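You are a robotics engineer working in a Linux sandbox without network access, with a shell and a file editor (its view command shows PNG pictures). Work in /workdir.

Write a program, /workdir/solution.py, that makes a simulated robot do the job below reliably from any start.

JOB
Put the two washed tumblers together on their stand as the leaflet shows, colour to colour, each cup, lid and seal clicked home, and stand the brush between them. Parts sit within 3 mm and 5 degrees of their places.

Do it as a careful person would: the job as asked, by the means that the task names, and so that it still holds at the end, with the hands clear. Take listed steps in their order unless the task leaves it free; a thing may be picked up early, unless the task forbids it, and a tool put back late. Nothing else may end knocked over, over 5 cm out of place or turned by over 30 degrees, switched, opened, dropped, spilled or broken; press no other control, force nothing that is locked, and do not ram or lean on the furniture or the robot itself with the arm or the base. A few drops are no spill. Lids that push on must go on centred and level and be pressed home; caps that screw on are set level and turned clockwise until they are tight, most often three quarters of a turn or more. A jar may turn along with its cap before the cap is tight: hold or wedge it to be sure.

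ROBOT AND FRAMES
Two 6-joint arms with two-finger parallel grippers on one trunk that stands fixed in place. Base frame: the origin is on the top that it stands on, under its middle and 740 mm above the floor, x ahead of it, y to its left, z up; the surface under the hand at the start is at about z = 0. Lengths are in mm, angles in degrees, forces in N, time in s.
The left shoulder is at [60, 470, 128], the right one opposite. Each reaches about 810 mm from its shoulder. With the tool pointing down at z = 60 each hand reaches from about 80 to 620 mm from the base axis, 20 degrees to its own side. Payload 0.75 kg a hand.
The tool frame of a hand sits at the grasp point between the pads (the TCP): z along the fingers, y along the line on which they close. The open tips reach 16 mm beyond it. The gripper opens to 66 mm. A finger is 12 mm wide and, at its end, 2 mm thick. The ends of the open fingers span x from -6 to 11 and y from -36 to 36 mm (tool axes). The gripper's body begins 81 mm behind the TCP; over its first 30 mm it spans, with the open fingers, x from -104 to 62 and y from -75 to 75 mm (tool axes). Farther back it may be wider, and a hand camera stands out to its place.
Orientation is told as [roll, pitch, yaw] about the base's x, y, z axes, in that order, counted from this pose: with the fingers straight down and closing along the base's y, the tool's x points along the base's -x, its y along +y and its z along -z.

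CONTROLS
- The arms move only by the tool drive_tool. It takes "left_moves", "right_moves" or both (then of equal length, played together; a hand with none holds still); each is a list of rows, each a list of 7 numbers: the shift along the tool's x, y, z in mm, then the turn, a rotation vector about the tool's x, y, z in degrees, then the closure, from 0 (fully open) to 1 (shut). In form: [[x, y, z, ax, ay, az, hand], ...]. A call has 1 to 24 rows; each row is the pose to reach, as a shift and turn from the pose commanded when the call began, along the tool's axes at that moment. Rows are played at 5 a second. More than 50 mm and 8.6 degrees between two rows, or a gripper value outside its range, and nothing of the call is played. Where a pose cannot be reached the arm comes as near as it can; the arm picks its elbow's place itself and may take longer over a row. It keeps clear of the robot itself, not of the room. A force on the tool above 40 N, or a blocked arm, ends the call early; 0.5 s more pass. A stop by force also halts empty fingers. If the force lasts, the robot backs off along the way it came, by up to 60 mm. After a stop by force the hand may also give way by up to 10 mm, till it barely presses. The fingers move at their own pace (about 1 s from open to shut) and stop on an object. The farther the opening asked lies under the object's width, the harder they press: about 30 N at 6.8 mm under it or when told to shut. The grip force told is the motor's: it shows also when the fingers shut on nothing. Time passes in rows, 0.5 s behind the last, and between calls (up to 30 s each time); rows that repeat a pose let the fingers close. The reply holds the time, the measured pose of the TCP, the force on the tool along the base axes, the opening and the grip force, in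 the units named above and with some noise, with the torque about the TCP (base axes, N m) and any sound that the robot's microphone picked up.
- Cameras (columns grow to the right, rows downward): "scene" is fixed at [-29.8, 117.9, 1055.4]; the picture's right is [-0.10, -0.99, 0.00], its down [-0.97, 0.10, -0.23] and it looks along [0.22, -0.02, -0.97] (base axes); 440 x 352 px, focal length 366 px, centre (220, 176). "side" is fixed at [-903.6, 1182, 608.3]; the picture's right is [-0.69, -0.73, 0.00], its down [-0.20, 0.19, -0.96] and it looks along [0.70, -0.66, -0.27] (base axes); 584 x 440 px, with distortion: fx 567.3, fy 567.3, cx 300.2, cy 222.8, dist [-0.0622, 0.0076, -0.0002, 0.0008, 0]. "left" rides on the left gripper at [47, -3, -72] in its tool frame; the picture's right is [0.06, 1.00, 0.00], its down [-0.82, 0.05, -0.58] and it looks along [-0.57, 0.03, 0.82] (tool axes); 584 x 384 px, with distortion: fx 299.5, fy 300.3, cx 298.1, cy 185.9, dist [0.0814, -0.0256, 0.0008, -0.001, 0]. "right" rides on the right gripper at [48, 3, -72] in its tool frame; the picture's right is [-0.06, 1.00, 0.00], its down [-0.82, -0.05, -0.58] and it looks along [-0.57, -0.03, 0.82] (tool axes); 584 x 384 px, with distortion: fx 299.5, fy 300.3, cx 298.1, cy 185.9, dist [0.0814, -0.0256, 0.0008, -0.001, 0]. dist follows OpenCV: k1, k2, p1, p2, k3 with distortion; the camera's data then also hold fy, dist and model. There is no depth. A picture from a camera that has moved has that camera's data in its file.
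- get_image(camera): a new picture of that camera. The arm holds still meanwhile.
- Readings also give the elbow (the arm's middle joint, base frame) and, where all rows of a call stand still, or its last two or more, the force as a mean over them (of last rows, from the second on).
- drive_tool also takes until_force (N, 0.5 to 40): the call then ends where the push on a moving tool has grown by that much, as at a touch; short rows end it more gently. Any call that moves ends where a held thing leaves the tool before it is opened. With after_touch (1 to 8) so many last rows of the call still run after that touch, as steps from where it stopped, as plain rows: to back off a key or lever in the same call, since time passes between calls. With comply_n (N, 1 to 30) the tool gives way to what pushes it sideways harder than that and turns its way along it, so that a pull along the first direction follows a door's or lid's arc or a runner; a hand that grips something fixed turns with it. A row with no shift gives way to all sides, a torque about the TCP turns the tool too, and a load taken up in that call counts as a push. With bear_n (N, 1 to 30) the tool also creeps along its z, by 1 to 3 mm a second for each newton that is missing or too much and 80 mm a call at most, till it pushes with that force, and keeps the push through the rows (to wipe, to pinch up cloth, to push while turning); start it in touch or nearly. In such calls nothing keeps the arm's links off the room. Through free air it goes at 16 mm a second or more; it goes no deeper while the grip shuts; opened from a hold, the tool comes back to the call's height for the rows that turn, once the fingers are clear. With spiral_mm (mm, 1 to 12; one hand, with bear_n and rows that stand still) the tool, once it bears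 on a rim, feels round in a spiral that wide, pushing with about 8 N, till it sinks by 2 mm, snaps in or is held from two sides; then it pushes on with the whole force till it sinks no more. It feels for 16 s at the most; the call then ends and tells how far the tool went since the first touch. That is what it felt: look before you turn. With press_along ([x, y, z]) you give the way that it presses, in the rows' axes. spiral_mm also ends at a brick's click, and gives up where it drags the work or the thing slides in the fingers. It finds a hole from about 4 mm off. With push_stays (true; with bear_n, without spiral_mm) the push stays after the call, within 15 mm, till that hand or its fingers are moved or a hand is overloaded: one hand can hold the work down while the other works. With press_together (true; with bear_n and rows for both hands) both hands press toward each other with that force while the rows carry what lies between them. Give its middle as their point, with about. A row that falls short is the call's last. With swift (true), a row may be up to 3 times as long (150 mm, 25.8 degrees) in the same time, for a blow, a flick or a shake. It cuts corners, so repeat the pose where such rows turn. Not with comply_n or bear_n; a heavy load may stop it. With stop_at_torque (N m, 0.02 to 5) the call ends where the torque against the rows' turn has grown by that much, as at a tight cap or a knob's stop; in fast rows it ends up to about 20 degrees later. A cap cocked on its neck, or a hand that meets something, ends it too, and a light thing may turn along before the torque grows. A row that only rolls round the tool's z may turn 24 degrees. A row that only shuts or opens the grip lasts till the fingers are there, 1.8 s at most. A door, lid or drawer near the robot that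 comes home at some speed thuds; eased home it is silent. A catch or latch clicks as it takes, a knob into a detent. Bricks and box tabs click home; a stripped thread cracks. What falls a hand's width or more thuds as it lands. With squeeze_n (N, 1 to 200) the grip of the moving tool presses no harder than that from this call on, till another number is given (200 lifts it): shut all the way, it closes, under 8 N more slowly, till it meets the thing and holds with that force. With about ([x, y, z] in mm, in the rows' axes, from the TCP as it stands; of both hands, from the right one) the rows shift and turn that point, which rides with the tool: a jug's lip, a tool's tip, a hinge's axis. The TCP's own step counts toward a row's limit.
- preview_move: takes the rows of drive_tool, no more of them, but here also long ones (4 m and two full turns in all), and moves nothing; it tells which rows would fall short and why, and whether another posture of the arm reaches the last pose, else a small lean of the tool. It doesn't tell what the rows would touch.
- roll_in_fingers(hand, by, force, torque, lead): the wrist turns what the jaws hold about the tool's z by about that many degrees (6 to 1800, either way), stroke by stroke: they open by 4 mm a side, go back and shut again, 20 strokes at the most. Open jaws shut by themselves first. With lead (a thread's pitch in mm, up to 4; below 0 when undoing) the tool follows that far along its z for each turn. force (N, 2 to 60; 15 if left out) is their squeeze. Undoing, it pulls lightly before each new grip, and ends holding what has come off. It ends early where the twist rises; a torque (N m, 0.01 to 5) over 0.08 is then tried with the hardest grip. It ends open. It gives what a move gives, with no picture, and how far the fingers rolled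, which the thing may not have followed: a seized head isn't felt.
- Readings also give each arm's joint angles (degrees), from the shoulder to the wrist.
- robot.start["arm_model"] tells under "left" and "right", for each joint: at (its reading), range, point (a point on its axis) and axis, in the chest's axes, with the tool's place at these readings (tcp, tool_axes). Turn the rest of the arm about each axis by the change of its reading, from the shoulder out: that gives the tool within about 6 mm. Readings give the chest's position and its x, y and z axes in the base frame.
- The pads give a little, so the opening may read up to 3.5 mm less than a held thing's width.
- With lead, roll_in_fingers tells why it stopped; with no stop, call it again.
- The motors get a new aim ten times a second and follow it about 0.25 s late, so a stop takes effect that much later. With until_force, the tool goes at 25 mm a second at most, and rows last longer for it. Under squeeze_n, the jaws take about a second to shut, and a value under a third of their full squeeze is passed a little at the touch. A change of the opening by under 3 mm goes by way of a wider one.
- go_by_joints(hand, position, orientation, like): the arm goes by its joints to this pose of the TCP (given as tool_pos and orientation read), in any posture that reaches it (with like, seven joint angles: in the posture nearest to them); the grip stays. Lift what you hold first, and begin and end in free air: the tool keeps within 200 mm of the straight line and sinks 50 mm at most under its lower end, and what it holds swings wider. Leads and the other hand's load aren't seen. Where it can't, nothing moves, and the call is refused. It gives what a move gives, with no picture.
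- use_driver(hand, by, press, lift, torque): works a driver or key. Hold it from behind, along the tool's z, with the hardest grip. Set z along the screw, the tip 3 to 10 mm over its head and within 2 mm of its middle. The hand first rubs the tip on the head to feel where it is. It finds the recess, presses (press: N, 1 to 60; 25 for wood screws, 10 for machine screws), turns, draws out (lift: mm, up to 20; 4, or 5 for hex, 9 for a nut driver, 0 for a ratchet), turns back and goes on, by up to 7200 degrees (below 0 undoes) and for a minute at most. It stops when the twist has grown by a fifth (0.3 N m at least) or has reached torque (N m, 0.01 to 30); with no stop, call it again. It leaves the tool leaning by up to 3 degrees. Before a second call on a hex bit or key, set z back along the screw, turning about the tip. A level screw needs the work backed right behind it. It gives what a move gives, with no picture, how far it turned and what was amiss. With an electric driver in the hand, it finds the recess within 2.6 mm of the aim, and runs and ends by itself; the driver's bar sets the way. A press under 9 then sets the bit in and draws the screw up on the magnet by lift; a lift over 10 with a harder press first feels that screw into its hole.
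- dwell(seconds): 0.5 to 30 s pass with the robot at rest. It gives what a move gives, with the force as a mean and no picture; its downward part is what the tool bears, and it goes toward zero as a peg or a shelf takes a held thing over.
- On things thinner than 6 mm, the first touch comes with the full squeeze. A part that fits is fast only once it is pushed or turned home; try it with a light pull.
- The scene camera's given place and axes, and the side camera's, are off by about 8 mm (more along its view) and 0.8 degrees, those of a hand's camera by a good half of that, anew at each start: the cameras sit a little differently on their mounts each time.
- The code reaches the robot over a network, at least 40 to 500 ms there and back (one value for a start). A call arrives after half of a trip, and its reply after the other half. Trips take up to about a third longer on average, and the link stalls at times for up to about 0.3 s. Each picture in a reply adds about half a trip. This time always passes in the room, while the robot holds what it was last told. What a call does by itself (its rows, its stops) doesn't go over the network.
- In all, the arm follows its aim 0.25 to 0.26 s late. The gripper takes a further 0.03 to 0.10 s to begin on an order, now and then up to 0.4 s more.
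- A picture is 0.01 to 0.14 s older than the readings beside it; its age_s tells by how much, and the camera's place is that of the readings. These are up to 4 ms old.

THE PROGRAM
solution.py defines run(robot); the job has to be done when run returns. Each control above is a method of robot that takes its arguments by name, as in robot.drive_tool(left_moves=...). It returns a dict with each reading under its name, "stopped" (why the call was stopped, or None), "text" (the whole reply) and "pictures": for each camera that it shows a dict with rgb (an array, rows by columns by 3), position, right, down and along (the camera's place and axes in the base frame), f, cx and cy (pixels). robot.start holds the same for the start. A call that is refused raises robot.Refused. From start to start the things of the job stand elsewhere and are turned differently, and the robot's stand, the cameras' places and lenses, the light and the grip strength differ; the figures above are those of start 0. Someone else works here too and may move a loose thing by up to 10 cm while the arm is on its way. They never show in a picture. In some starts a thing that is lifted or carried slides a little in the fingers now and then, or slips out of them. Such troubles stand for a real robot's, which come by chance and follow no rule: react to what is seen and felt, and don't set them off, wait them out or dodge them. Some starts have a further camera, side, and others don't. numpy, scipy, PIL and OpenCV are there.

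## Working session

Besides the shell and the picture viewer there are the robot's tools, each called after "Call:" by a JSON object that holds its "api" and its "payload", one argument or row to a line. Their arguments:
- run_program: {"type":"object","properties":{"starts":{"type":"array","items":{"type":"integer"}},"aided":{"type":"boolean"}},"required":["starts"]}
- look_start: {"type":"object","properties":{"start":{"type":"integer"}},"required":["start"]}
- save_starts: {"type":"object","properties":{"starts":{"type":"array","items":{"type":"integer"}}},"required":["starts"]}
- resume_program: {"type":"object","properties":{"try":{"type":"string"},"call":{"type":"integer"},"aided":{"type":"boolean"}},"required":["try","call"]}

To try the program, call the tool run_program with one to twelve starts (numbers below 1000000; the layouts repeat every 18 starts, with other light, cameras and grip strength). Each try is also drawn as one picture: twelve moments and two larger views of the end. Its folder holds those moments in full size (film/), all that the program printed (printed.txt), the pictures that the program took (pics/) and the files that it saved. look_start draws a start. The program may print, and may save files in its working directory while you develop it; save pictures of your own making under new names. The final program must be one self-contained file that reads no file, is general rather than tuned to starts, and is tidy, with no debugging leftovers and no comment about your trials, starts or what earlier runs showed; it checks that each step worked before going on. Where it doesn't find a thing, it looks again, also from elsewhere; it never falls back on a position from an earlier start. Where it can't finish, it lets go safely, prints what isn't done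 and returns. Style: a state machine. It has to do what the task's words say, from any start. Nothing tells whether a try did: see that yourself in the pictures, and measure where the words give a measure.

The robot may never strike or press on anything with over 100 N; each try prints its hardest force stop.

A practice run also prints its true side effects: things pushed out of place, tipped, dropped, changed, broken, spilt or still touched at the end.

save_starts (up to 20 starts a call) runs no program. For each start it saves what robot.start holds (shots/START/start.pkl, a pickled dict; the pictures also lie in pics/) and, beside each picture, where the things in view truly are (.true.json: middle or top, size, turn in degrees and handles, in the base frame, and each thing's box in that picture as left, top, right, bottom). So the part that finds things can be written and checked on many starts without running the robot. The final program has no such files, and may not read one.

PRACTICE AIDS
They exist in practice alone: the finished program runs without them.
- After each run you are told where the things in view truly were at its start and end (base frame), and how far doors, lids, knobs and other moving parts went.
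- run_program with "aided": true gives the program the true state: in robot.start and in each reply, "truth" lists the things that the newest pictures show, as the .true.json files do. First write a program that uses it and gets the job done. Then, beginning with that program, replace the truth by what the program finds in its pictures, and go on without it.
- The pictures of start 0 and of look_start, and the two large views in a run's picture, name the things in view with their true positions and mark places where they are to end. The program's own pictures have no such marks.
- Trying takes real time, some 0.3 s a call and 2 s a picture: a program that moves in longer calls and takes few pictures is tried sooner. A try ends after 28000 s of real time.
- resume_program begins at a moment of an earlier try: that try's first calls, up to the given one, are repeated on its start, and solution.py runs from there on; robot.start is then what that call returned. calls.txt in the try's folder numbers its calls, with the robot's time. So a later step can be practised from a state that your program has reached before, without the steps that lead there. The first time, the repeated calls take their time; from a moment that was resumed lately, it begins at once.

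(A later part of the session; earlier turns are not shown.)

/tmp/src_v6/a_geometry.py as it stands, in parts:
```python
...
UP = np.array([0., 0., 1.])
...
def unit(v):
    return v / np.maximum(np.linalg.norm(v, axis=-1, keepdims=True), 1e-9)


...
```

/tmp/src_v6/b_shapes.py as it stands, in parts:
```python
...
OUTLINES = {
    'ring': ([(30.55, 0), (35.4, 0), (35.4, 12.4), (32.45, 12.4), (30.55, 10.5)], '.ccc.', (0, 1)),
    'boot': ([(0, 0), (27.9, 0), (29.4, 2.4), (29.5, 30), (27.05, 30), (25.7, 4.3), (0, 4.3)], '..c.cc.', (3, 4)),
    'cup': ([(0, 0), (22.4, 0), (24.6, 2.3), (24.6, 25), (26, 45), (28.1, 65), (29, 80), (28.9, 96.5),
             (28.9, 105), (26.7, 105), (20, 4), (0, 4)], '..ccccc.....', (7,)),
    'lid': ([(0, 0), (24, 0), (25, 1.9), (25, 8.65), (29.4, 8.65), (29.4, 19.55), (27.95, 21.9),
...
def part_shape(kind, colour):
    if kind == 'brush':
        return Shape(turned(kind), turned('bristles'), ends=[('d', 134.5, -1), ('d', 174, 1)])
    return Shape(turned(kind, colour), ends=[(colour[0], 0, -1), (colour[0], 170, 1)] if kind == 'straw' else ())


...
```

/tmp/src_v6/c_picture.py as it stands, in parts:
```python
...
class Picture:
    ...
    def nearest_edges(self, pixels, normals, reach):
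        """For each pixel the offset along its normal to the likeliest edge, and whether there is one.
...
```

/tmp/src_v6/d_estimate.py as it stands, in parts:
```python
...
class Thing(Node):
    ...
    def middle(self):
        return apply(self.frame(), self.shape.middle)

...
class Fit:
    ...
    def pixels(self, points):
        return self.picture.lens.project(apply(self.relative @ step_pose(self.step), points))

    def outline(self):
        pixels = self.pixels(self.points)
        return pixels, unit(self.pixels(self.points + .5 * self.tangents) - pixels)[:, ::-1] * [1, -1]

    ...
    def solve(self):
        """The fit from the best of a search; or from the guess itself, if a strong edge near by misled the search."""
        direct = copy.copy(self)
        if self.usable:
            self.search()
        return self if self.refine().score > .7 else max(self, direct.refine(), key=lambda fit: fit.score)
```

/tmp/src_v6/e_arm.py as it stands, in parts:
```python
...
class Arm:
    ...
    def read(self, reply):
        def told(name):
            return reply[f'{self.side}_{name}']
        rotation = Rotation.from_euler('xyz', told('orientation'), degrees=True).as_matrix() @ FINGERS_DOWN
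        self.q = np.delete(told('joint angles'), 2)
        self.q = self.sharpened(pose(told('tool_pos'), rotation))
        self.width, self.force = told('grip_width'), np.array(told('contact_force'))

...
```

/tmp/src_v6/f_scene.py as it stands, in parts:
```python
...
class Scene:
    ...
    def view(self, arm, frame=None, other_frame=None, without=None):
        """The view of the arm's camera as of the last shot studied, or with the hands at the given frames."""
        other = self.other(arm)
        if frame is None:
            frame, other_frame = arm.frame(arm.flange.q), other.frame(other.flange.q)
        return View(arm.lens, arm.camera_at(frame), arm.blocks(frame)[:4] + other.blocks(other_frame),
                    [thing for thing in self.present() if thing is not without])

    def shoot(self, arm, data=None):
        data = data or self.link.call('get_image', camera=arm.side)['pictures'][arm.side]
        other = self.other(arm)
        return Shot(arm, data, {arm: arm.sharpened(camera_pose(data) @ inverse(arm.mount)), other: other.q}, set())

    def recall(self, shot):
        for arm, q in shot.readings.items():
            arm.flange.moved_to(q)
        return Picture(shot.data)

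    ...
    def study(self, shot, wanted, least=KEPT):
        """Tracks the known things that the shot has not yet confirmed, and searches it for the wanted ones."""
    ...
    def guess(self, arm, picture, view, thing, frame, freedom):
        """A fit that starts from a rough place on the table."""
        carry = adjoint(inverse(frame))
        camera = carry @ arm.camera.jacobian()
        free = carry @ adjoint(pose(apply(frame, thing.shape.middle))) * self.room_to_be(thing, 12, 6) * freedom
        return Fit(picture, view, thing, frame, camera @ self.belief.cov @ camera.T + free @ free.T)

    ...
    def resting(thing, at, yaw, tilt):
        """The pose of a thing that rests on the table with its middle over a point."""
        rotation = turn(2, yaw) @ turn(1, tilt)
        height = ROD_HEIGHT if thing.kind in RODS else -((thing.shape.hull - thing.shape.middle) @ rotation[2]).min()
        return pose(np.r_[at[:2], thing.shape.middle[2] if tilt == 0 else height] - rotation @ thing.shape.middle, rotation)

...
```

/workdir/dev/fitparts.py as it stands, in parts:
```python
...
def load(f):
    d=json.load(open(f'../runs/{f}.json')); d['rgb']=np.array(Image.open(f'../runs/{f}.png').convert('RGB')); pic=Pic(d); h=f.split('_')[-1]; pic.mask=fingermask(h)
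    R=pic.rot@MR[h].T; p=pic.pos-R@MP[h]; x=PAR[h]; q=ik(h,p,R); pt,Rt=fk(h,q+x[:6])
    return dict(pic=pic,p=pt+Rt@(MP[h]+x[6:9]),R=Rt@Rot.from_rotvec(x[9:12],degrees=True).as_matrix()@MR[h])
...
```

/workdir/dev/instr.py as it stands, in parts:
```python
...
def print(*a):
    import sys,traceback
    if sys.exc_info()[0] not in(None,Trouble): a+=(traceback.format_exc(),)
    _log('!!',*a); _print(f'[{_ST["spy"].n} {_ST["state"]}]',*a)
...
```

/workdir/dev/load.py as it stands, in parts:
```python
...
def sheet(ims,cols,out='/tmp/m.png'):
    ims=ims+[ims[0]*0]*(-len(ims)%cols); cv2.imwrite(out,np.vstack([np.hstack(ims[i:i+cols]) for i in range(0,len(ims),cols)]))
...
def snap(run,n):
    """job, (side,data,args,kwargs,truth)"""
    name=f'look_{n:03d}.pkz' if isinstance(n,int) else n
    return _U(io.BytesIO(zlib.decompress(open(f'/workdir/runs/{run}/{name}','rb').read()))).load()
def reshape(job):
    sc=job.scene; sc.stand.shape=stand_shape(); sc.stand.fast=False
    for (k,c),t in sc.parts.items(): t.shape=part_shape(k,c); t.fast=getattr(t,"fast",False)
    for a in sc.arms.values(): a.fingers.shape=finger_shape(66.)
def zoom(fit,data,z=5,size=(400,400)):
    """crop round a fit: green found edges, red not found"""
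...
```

View /tmp/m.png

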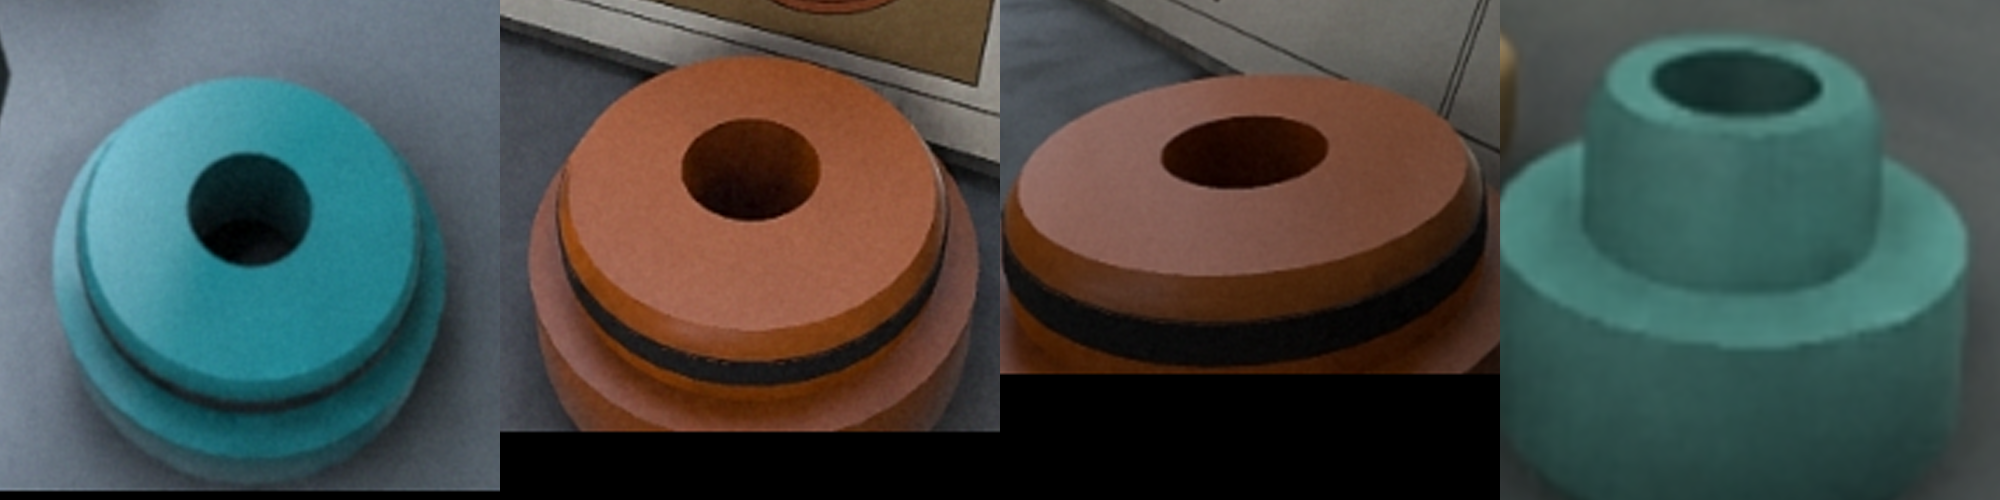

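```bash
cd /workdir && cat > /tmp/u.py <<'E'
exec(open('dev/load.py').read())
OUTLINES['lid']=([(0,10),(9.1,10),(9.1,0),(23.3,0),(25,1.9),(25,3.2),(25,6.3),(25,8.65),(29.4,8.65),(29.4,19.55),(27.95,21.9),(10.7,21.9),(9.1,20.4),(9.1,11),(0,11)],'..c....cc.c....',(2,5,6,12))
OUTLINES['seal']=([(0,9),(4.85,9),(4.85,0),(7.4,0),(8.4,1.7),(8.4,7.85),(13.4,7.85),(13.4,16.7),(12,19),(7.05,19),(4.85,15.8),(4.85,10),(0,10)],'..c.ccc.c....',(2,9))
ims=[]
for r,n,name in (('025_start49',46,'teal lid'),('025_start59',54,'orange lid'),('025_start48',51,'orange lid'),('025_start48',67,'teal seal')):
    job,(side,data,_,_,truth)=snap(r,n); reshape(job); sc=job.scene; arm=sc.arms[side]; t=[x for x in sc.things if x.name==name][0]
    pic=sc.recall(sc.shoot(arm,data)); view=sc.view(arm,without=t)
    f=sc.guess(arm,pic,view,t,sc.resting(t,t.middle(),0,180),.3).solve(); print(name,f.score,f.edge,f.paint,f.shown)
    g=sc.guess(arm,pic,view,t,sc.resting(t,t.middle(),0,0),.3).solve(); print('   upright',g.score)
    px,nr=f.outline(); off,found=pic.nearest_edges(px,nr,3)
    rz=np.round(np.c_[np.hypot(*f.points[:,:2].T),f.points[:,2]],2)
    for k in np.unique(rz,axis=0):
        m=(rz==k).all(1)&found
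        if m.sum()>5:
            rad=unit(f.points[m]*[1,1,0]); A=np.c_[((f.pixels(f.points[m]+rad*.1)-px[m])*nr[m]).sum(1),((f.pixels(f.points[m]+UP*.1)-px[m])*nr[m]).sum(1)]*10
            print('     ',k,m.sum(),(rz==k).all(1).sum(),np.linalg.solve(A.T@A+np.eye(2)*.5,A.T@off[m]))
    ims.append(zoom(f,data,7,(500,500)))
sheet(ims,4)
E
python /tmp/u.py
```

```text
teal lid 0.7344398340248963 0.7344398340248963 0.9999999999999998 0.9757085020242915
   upright 0.47183098591549294
      [9.1 0. ] 31 31 [0.03 0.04]
      [25.   1.9] 54 54 [-0.25 -0.54]
      [25.   3.2] 31 31 [-0.27  0.09]
      [25.   6.3] 30 31 [-0.3   2.84]
      [29.4   8.65] 52 52 [0.11 0.24]
      [29.4  19.55] 28 28 [-0.27  2.05]
orange lid 0.7709251101321586 0.7709251101321586 0.9599331713527742 0.88671875
   upright 0.2803030303030303
      [9.1 0. ] 34 34 [0.08 0.22]
      [23.3  0. ] 27 27 [-0.13 -0.36]
      [25.   1.9] 27 27 [0.3  0.49]
      [25.   3.2] 38 38 [-0.06 -0.01]
      [25.   6.3] 38 38 [0.34 0.51]
      [29.4   8.65] 31 31 [0.14 0.56]
      [29.4  19.55] 14 14 [0.14 0.43]
orange lid 0.6440128557158724 0.7641921397379913 0.6320526169668633 0.7736486486486487
   upright 0.34562022451128915
      [9.1 0. ] 41 41 [-0.05 -0.08]
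      [23.3  0. ] 49 49 [0.21 0.01]
      [25.   1.9] 15 15 [-0.09 -0.03]
      [25.   3.2] 43 47 [ 0.26 -0.95]
      [25.   6.3] 36 36 [ 0.3  -0.22]
      [29.4   8.65] 24 24 [-0.11  0.17]
teal seal 0.9795918367346939 0.9795918367346939 1.0 1.0
   upright 0.3103448275862069
      [4.85 0.  ] 20 20 [ 0.02 -0.14]
      [7.4 0. ] 13 13 [-0.13 -0.24]
      [12. 19.] 17 17 [-0.09  0.04]
      [13.4   7.85] 18 18 [ 0.07 -0.01]
      [13.4 16.7] 6 6 [0.11 0.24]
```

View /tmp/m.png

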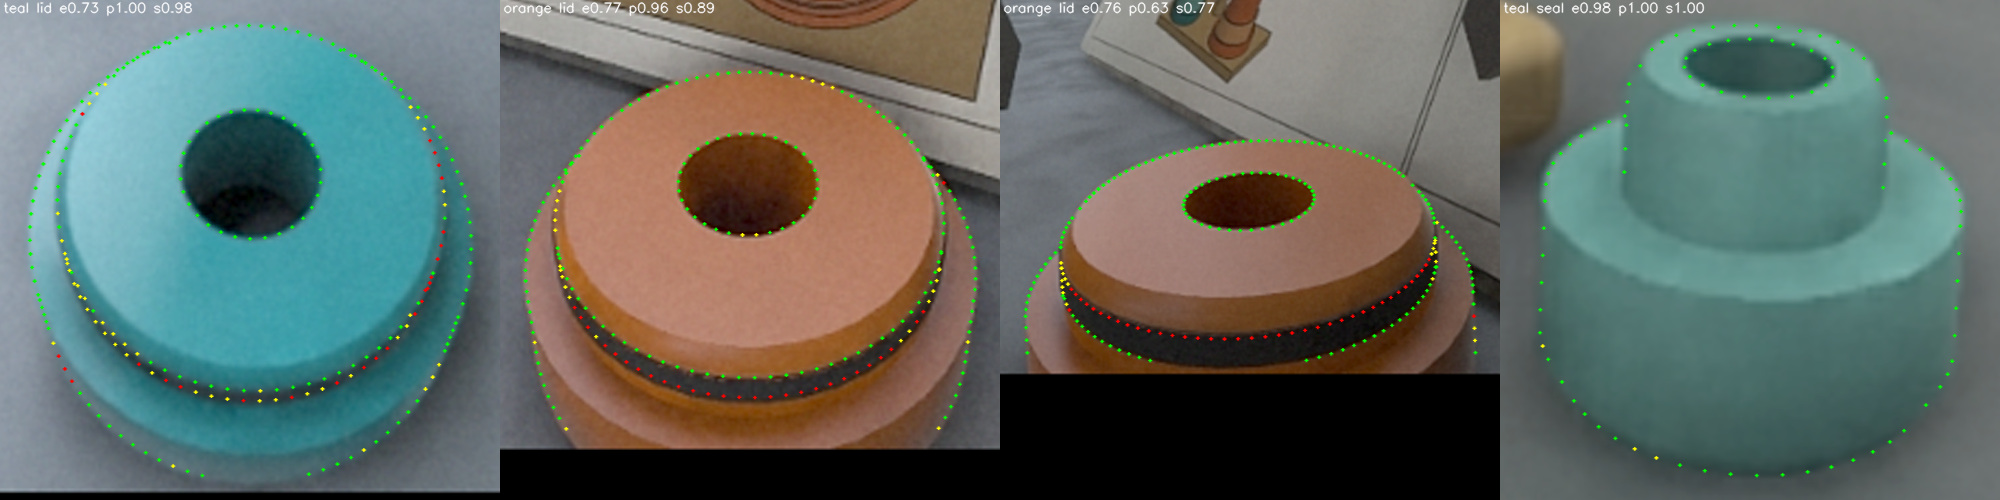

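```bash
cd /workdir && cat > /tmp/u.py <<'E'
exec(open('dev/load.py').read())
cases=[]
for r,n,name in (('025_start49',46,'teal lid'),('025_start59',54,'orange lid'),('025_start48',51,'orange lid'),('025_start49',45,'teal lid'),('025_start59',53,'orange lid'),('025_start48',50,'orange lid')):
    job,(side,data,_,_,truth)=snap(r,n); reshape(job); sc=job.scene; arm=sc.arms[side]; t=[x for x in sc.things if x.name==name][0]
    sh=sc.shoot(arm,data); sc.study(sh,sc.things); pic=sc.recall(sh); view=sc.view(arm,without=t); cases.append((sc,arm,pic,view,t,data))
def lid(rb,rg,z0,z1,marked=(2,4,5,11)):
    return ([(0,10),(9.1,10),(9.1,0),(rb,0),(rg,z0),(rg,z1),(25,8.65),(29.4,8.65),(29.4,19.55),(27.95,21.9),(10.7,21.9),(9.1,20.4),(9.1,11),(0,11)],'..c...cc.c....',marked[:-1]+(10,))
def ev(o,show=False):
    OUTLINES['lid']=o; out=[]; ims=[]
    for sc,arm,pic,view,t,data in cases:
        t.shape=part_shape('lid',t.colour)
        f=sc.guess(arm,pic,view,t,sc.resting(t,t.middle(),0,180),.3).solve(); out.append(f.edge)
        if show: g=sc.guess(arm,pic,view,t,sc.resting(t,t.middle(),0,0),.3).solve(); print(f.edge,f.paint,g.edge); ims.append(zoom(f,data,7,(500,400)))
    if show: sheet(ims,3)
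    return np.array(out)
res=[]
for rb in (23.2,):
  for rg in (25.1,25.35,25.6):
    for z0 in (2.2,2.6,3.):
      for z1 in (6.,6.4,6.8):
        e=ev(lid(rb,rg,z0,z1)); res.append((e.mean(),rb,rg,z0,z1,e))
res.sort(key=lambda r:-r[0])
for r in res[:6]: print(r)
ev(lid(*res[0][1:5],marked=(2,11)),True); print()
ev(lid(*res[0][1:5]),True)
E
python /tmp/u.py
```

```text
(np.float64(0.8310496244947463), 23.2, 25.1, 2.2, 6.8, array([0.84, 0.95, 0.92, 0.63, 0.83, 0.81]))
(np.float64(0.8220628410106875), 23.2, 25.1, 2.2, 6.4, array([0.76, 0.95, 0.97, 0.61, 0.84, 0.8 ]))
(np.float64(0.8210319245748177), 23.2, 25.1, 2.2, 6.0, array([0.76, 0.93, 0.97, 0.62, 0.85, 0.81]))
(np.float64(0.8205885417984634), 23.2, 25.1, 2.6, 6.8, array([0.8 , 0.94, 0.94, 0.62, 0.82, 0.8 ]))
(np.float64(0.8167478183919737), 23.2, 25.1, 2.6, 6.4, array([0.73, 0.93, 0.97, 0.62, 0.86, 0.8 ]))
(np.float64(0.8127140626213465), 23.2, 25.6, 2.6, 6.8, array([0.79, 0.87, 0.94, 0.59, 0.87, 0.82]))
0.8702702702702703 1.0000000000000002 0.275
0.9294871794871795 0.959432302860985 0.2662337662337662
0.9605263157894737 0.6396977144240605 0.3
0.6206896551724138 1.0 0.5217391304347826
0.9210526315789473 0.9497801139989629 0.5757575757575758
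0.868421052631579 0.9620858171545117 0.5692307692307692

0.8414634146341463 1.0000000000000004 0.275
0.9523809523809523 0.9599758163605306 0.2662337662337662
0.922077922077922 0.6302309085400764 0.3
0.6339285714285714 1.0 0.5217391304347826
0.8269230769230769 0.949772909616381 0.5757575757575758
0.8095238095238095 0.9599963332654351 0.5692307692307692
```

View /tmp/m.png

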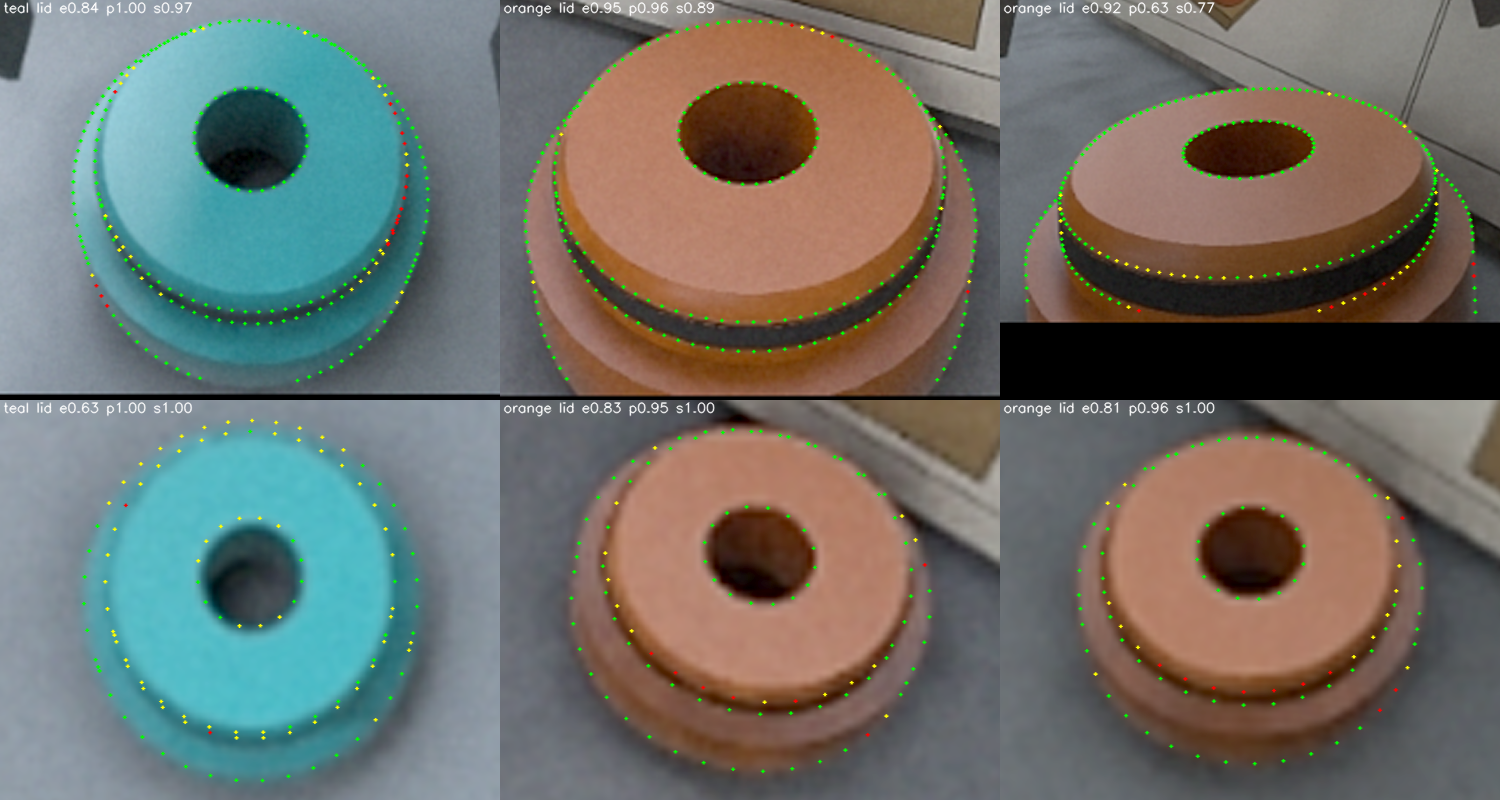

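```bash
cd /workdir && cat dev/ed.py && sed -n 1,75p src/a_geometry.py && cat dev/cover.py dev/mock.py | head -130
```

```text
def sub(p,*pairs):
    s=open(p).read()
    for a,b in pairs:
        assert s.count(a)==1,(p,a,s.count(a)); s=s.replace(a,b)
    open(p,'w').write(s)
def between(p,a,b,new):
    s=open(p).read(); i=s.index(a); j=s.index(b,i) if b else len(s); open(p,'w').write(s[:i]+new+s[j:])
import contextlib
import copy
import functools
import itertools
import re
from dataclasses import dataclass, replace

import cv2
import numpy as np
from scipy.sparse.csgraph import dijkstra
from scipy.spatial.transform import Rotation

# ---------------------------------------------------------------- geometry

UP = np.array([0., 0., 1.])
FINGERS_DOWN = np.diag([-1., 1., -1.])


def unit(v):
    return v / np.maximum(np.linalg.norm(v, axis=-1, keepdims=True), 1e-9)


def turn(axis, degrees):
    """Rotation matrix about coordinate axis 0, 1 or 2."""
    c, s = np.cos(np.radians(degrees)), np.sin(np.radians(degrees))
    i, j = (axis + 1) % 3, (axis + 2) % 3
    m = np.eye(3)
    m[i, i], m[i, j], m[j, i], m[j, j] = c, -s, s, c
    return m


def pose(position=(0, 0, 0), rotation=None):
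    m = np.eye(4)
    m[:3, 3] = position
    if rotation is not None:
        m[:3, :3] = rotation
    return m


def inverse(m):
    return pose(-m[:3, :3].T @ m[:3, 3], m[:3, :3].T)


def apply(m, points):
    return np.asarray(points, float) @ m[:3, :3].T + m[:3, 3]


def raised(m, dz):
    return pose(UP * dz) @ m


def step_pose(step):
    """Pose of a six-vector: shift in mm, then rotation vector in degrees."""
    return pose(step[:3], cv2.Rodrigues(np.radians(step[3:]).astype(float))[0])


def pose_step(m):
    return np.r_[m[:3, 3], Rotation.from_matrix(m[:3, :3]).as_rotvec(degrees=True)]


def adjoint(m):
    """Carries a small six-vector step from frame m into the frame that m is given in."""
    (x, y, z), r = np.radians(m[:3, 3]), m[:3, :3]
    a = np.zeros((6, 6))
    a[:3, :3] = a[3:, 3:] = r
    a[:3, 3:] = np.array([[0, -z, y], [z, 0, -x], [-y, x, 0]]) @ r
    return a


def bearing(v):
    return np.degrees(np.arctan2(v[1], v[0]))


def angle_between(a, b):
    return np.degrees(np.arccos(np.clip(unit(a) @ unit(b), -1, 1)))
"""planner coverage: cover.py SCENARIO(jit|moved|dropped) KINDS(comma|all) SAMPLES layouts..."""
import sys; A=sys.argv[1:]; sys.argv=sys.argv[:1]; __name__='x'
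exec(open('/workdir/dev/mock.py').read())
import collections
scen,kinds,N=A[0],A[1].split(','),int(A[2]); stat=collections.Counter(); tot=collections.Counter()
def stage(i,k,rng):
    m,job=setup(i); sc,pl=job.scene,job.planner
    sc.leaflet.frame=sc.leaflet.frame@pose([*rng.normal(size=2)*[7,10],0],turn(2,rng.normal()*2))
    for a in sc.arms.values(): a.flange.error[:6]=rng.normal(size=6)*[1,1,1,1.5,1.5,2]
    for p in job.parts[:k]: job.home.add(p); job.lodge(p)
    return job,job.parts[k]
def clear(job,part,frame):
    room=Room(job.scene,[part]); pts=apply(frame,np.vstack([part.shape.hull,np.outer(np.linspace(0,part.shape.height,12),UP)])); pts[:,2]=5
    return room.distance(pts).min()>3
if __name__=='x':
  for i in map(int,A[3:]):
    for k in range(11):
        for n in range(N):
            rng=np.random.default_rng([i,k,n]); job,part=stage(i,k,rng); sc,pl=job.scene,job.planner
            if kinds!=['all'] and part.kind not in kinds: break
            f0=part.frame(); tilt=90*(part.kind in RODS)
            for _ in range(200):
                if scen=='jit': f=pose([*rng.normal(size=2)*3,0])@f0; break
                if scen=='moved': f=pose(turn(2,rng.uniform(0,360))@[rng.uniform(60,100),0,0])@f0
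                else:
                    at=part.middle()+(pl.seat(part)[:3,3]-part.middle())*rng.uniform(0,1)+rng.normal(size=3)*50
                    tilt=rng.choice(RESTS[part.kind] if scen=='any' else [t for t in RESTS[part.kind] if t<180]); f=sc.resting(part,at,rng.uniform(0,360),tilt)
                    if part.kind in RODS: f=raised(f,part.shape.radius-ROD_HEIGHT)
                if clear(job,part,f): break
            part.put(None,f,[0]*6); t0=time.time(); key=(part.kind,int(tilt)); tot[key]+=1
            for hop in range(4):
                plan=pl.plan(part)
                if plan is None or plan.spot is None: break
                part.put(None,plan.spot,[0]*6)
            if time.time()-t0>15: print("slow",i,k,n,round(time.time()-t0))
            if plan is None or plan.spot is not None:
                stat[key]+=1; print('FAIL',i,k,n,part.name,'tilt',tilt,'at',np.round(apply(f,part.shape.middle)),'yaw',round(bearing(f[:3,2])),'hop',hop,flush=True)
  print({k:f'{stat[k]}/{tot[k]}' for k in tot})
"""kinematic mock robot with perfect perception: tests planning on the 18 layouts"""
exec(open('/workdir/dev/load.py').read())
class Refused(Exception): pass
class Mock:
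    Refused=Refused
    def __init__(s,start):
        s.start=start; s.cmd={h:forward(h,np.delete(start[h+'_joint angles'],2)) for h in SHOULDER}; s.w={h:66. for h in SHOULDER}; s.t=0; s.snd=''; s.calls=0; s.pics=0
    def reply(s):
        o=dict(stopped=None,text='',clock=s.t,heard=s.snd); s.snd=''; s.calls+=1
        for h,T in s.cmd.items():
            j=getattr(s,'job',None)
            if j and j.arm and j.arm.side==h and j.arm.held and s.state in('insert','release'):
                z=(T@j.part.local)[2,3]-j.destination()[0][2,3]
                if z<0:
                    T=raised(T,-z)
                    if j.handling.press and j.plan.spot is None and s.state=='insert': o['heard']='snap, pop' if j.part.kind=='lid' else 'snap'
            if j and s.state=='tighten' and j.part not in j.home: o['heard']='snap'
            q=backward(h,T); assert q is not None,'unreachable'
            o.update({h+'_tool_pos':T[:3,3].tolist(),h+'_orientation':Rotation.from_matrix(T[:3,:3]@FINGERS_DOWN).as_euler('xyz',degrees=True).tolist(),h+'_joint angles':np.insert(q,2,0).tolist(),h+'_grip_width':s.w[h],h+'_contact_force':[0,0,0]})
        return o
    def drive_tool(s,left_moves=None,right_moves=None,**k):
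        for h,rows in(('left',left_moves),('right',right_moves)):
            if rows:
                P=[np.eye(4)]+[step_pose(np.array(r[:6])) for r in rows]
                for a,b in zip(P,P[1:]):
                    d=pose_step(inverse(a)@b); assert np.linalg.norm(d[:3])<=50 and np.linalg.norm(d[3:])<=8.6,d
                s.cmd[h]=s.cmd[h]@P[-1]; s.w[h]=66*(1-rows[-1][6]); s.t+=.2*len(rows)+.7
                if rows[-1][6]==1: s.w[h]=s.job.handling.width-1
        return s.reply()
    def go_by_joints(s,hand,position,orientation,like=None):
        s.cmd[hand]=pose(position,Rotation.from_euler('xyz',orientation,degrees=True).as_matrix()@FINGERS_DOWN); s.t+=1; return s.reply()
def setup(i,jit=0):
    s=pickle.load(open(f'/workdir/shots/{i}/start.pkl','rb')); T={t['name']:t for t in json.load(open(f'/workdir/shots/{i}/pics/000_right.true.json'))['things']}
    m=Mock(s); job=m.job=Job(m); sc=job.scene
    for t in sc.things:
        d=T[TRUTH[t.name]]; c=np.array(d['centre'])
        if t.kind in RODS: R=turn(2,d['yaw']+90)@turn(1,90); f=pose(c-R@t.shape.middle,R)
        else: f=pose(c*[1,1,0],turn(2,d['yaw']))
        t.put(None,f,[0]*6)
    sc.rest=sc.rest_bars(*(sc.parts['straw',c] for c in COLOURS))
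    d=T['leaflet']; R=turn(2,d['yaw']+90); sc.leaflet.frame=pose(np.array(d['centre'])*[1,1,0]-R@[96,0,0],R)
    def look(arm,data=None,surveying=False):
        m.pics+=1; arm.flange.moved_to(arm.q); return {t:True for t in sc.present()}
    sc.look=look; sc.shoot=lambda *a:None; sc.find_leaflet=sc.survey=lambda *a:None; m.state=''
    for name in 'choose insert release check tighten withdraw'.split():
        def w(f=getattr(job,name),name=name):
            m.state=name; return f()
        setattr(job,name,w)
    return m,job
if __name__=='__main__':
    Arm.lag=lambda s,q:np.zeros((2,6)); Arm.GIVE=Arm.GIVE*0
    for i in map(int,sys.argv[1:]):
        m,job=setup(i); t0=time.time(); out=[]; old=job.planner.plan; ow=job.planner.watch_post
        def plan(part):
            p=old(part); out.append(f'{part.colour[:1]}{part.kind[:2]}:{p.arm.side[0].upper()}{p.lean}({p.cost:.0f})'+('r' if p.reversed else '')+('>' if p.spot is not None else '')); return p
        og=job.planner.regrip
        def regrip(part,h):
            p=og(part,h); out.append(f'[{p.arm.side[0].upper()}{p.lean}]'); return p
        job.planner.regrip=regrip
        def wp(*a):
            q=ow(*a)
            if q is None: out.append('NOPOST')
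            return q
        job.planner.plan=plan; job.planner.watch_post=wp; job.run(); print(i,' '.join(out),f'| sim {m.t:.0f}s calls {m.calls} pics {m.pics} cpu {time.time()-t0:.0f}',flush=True)
```

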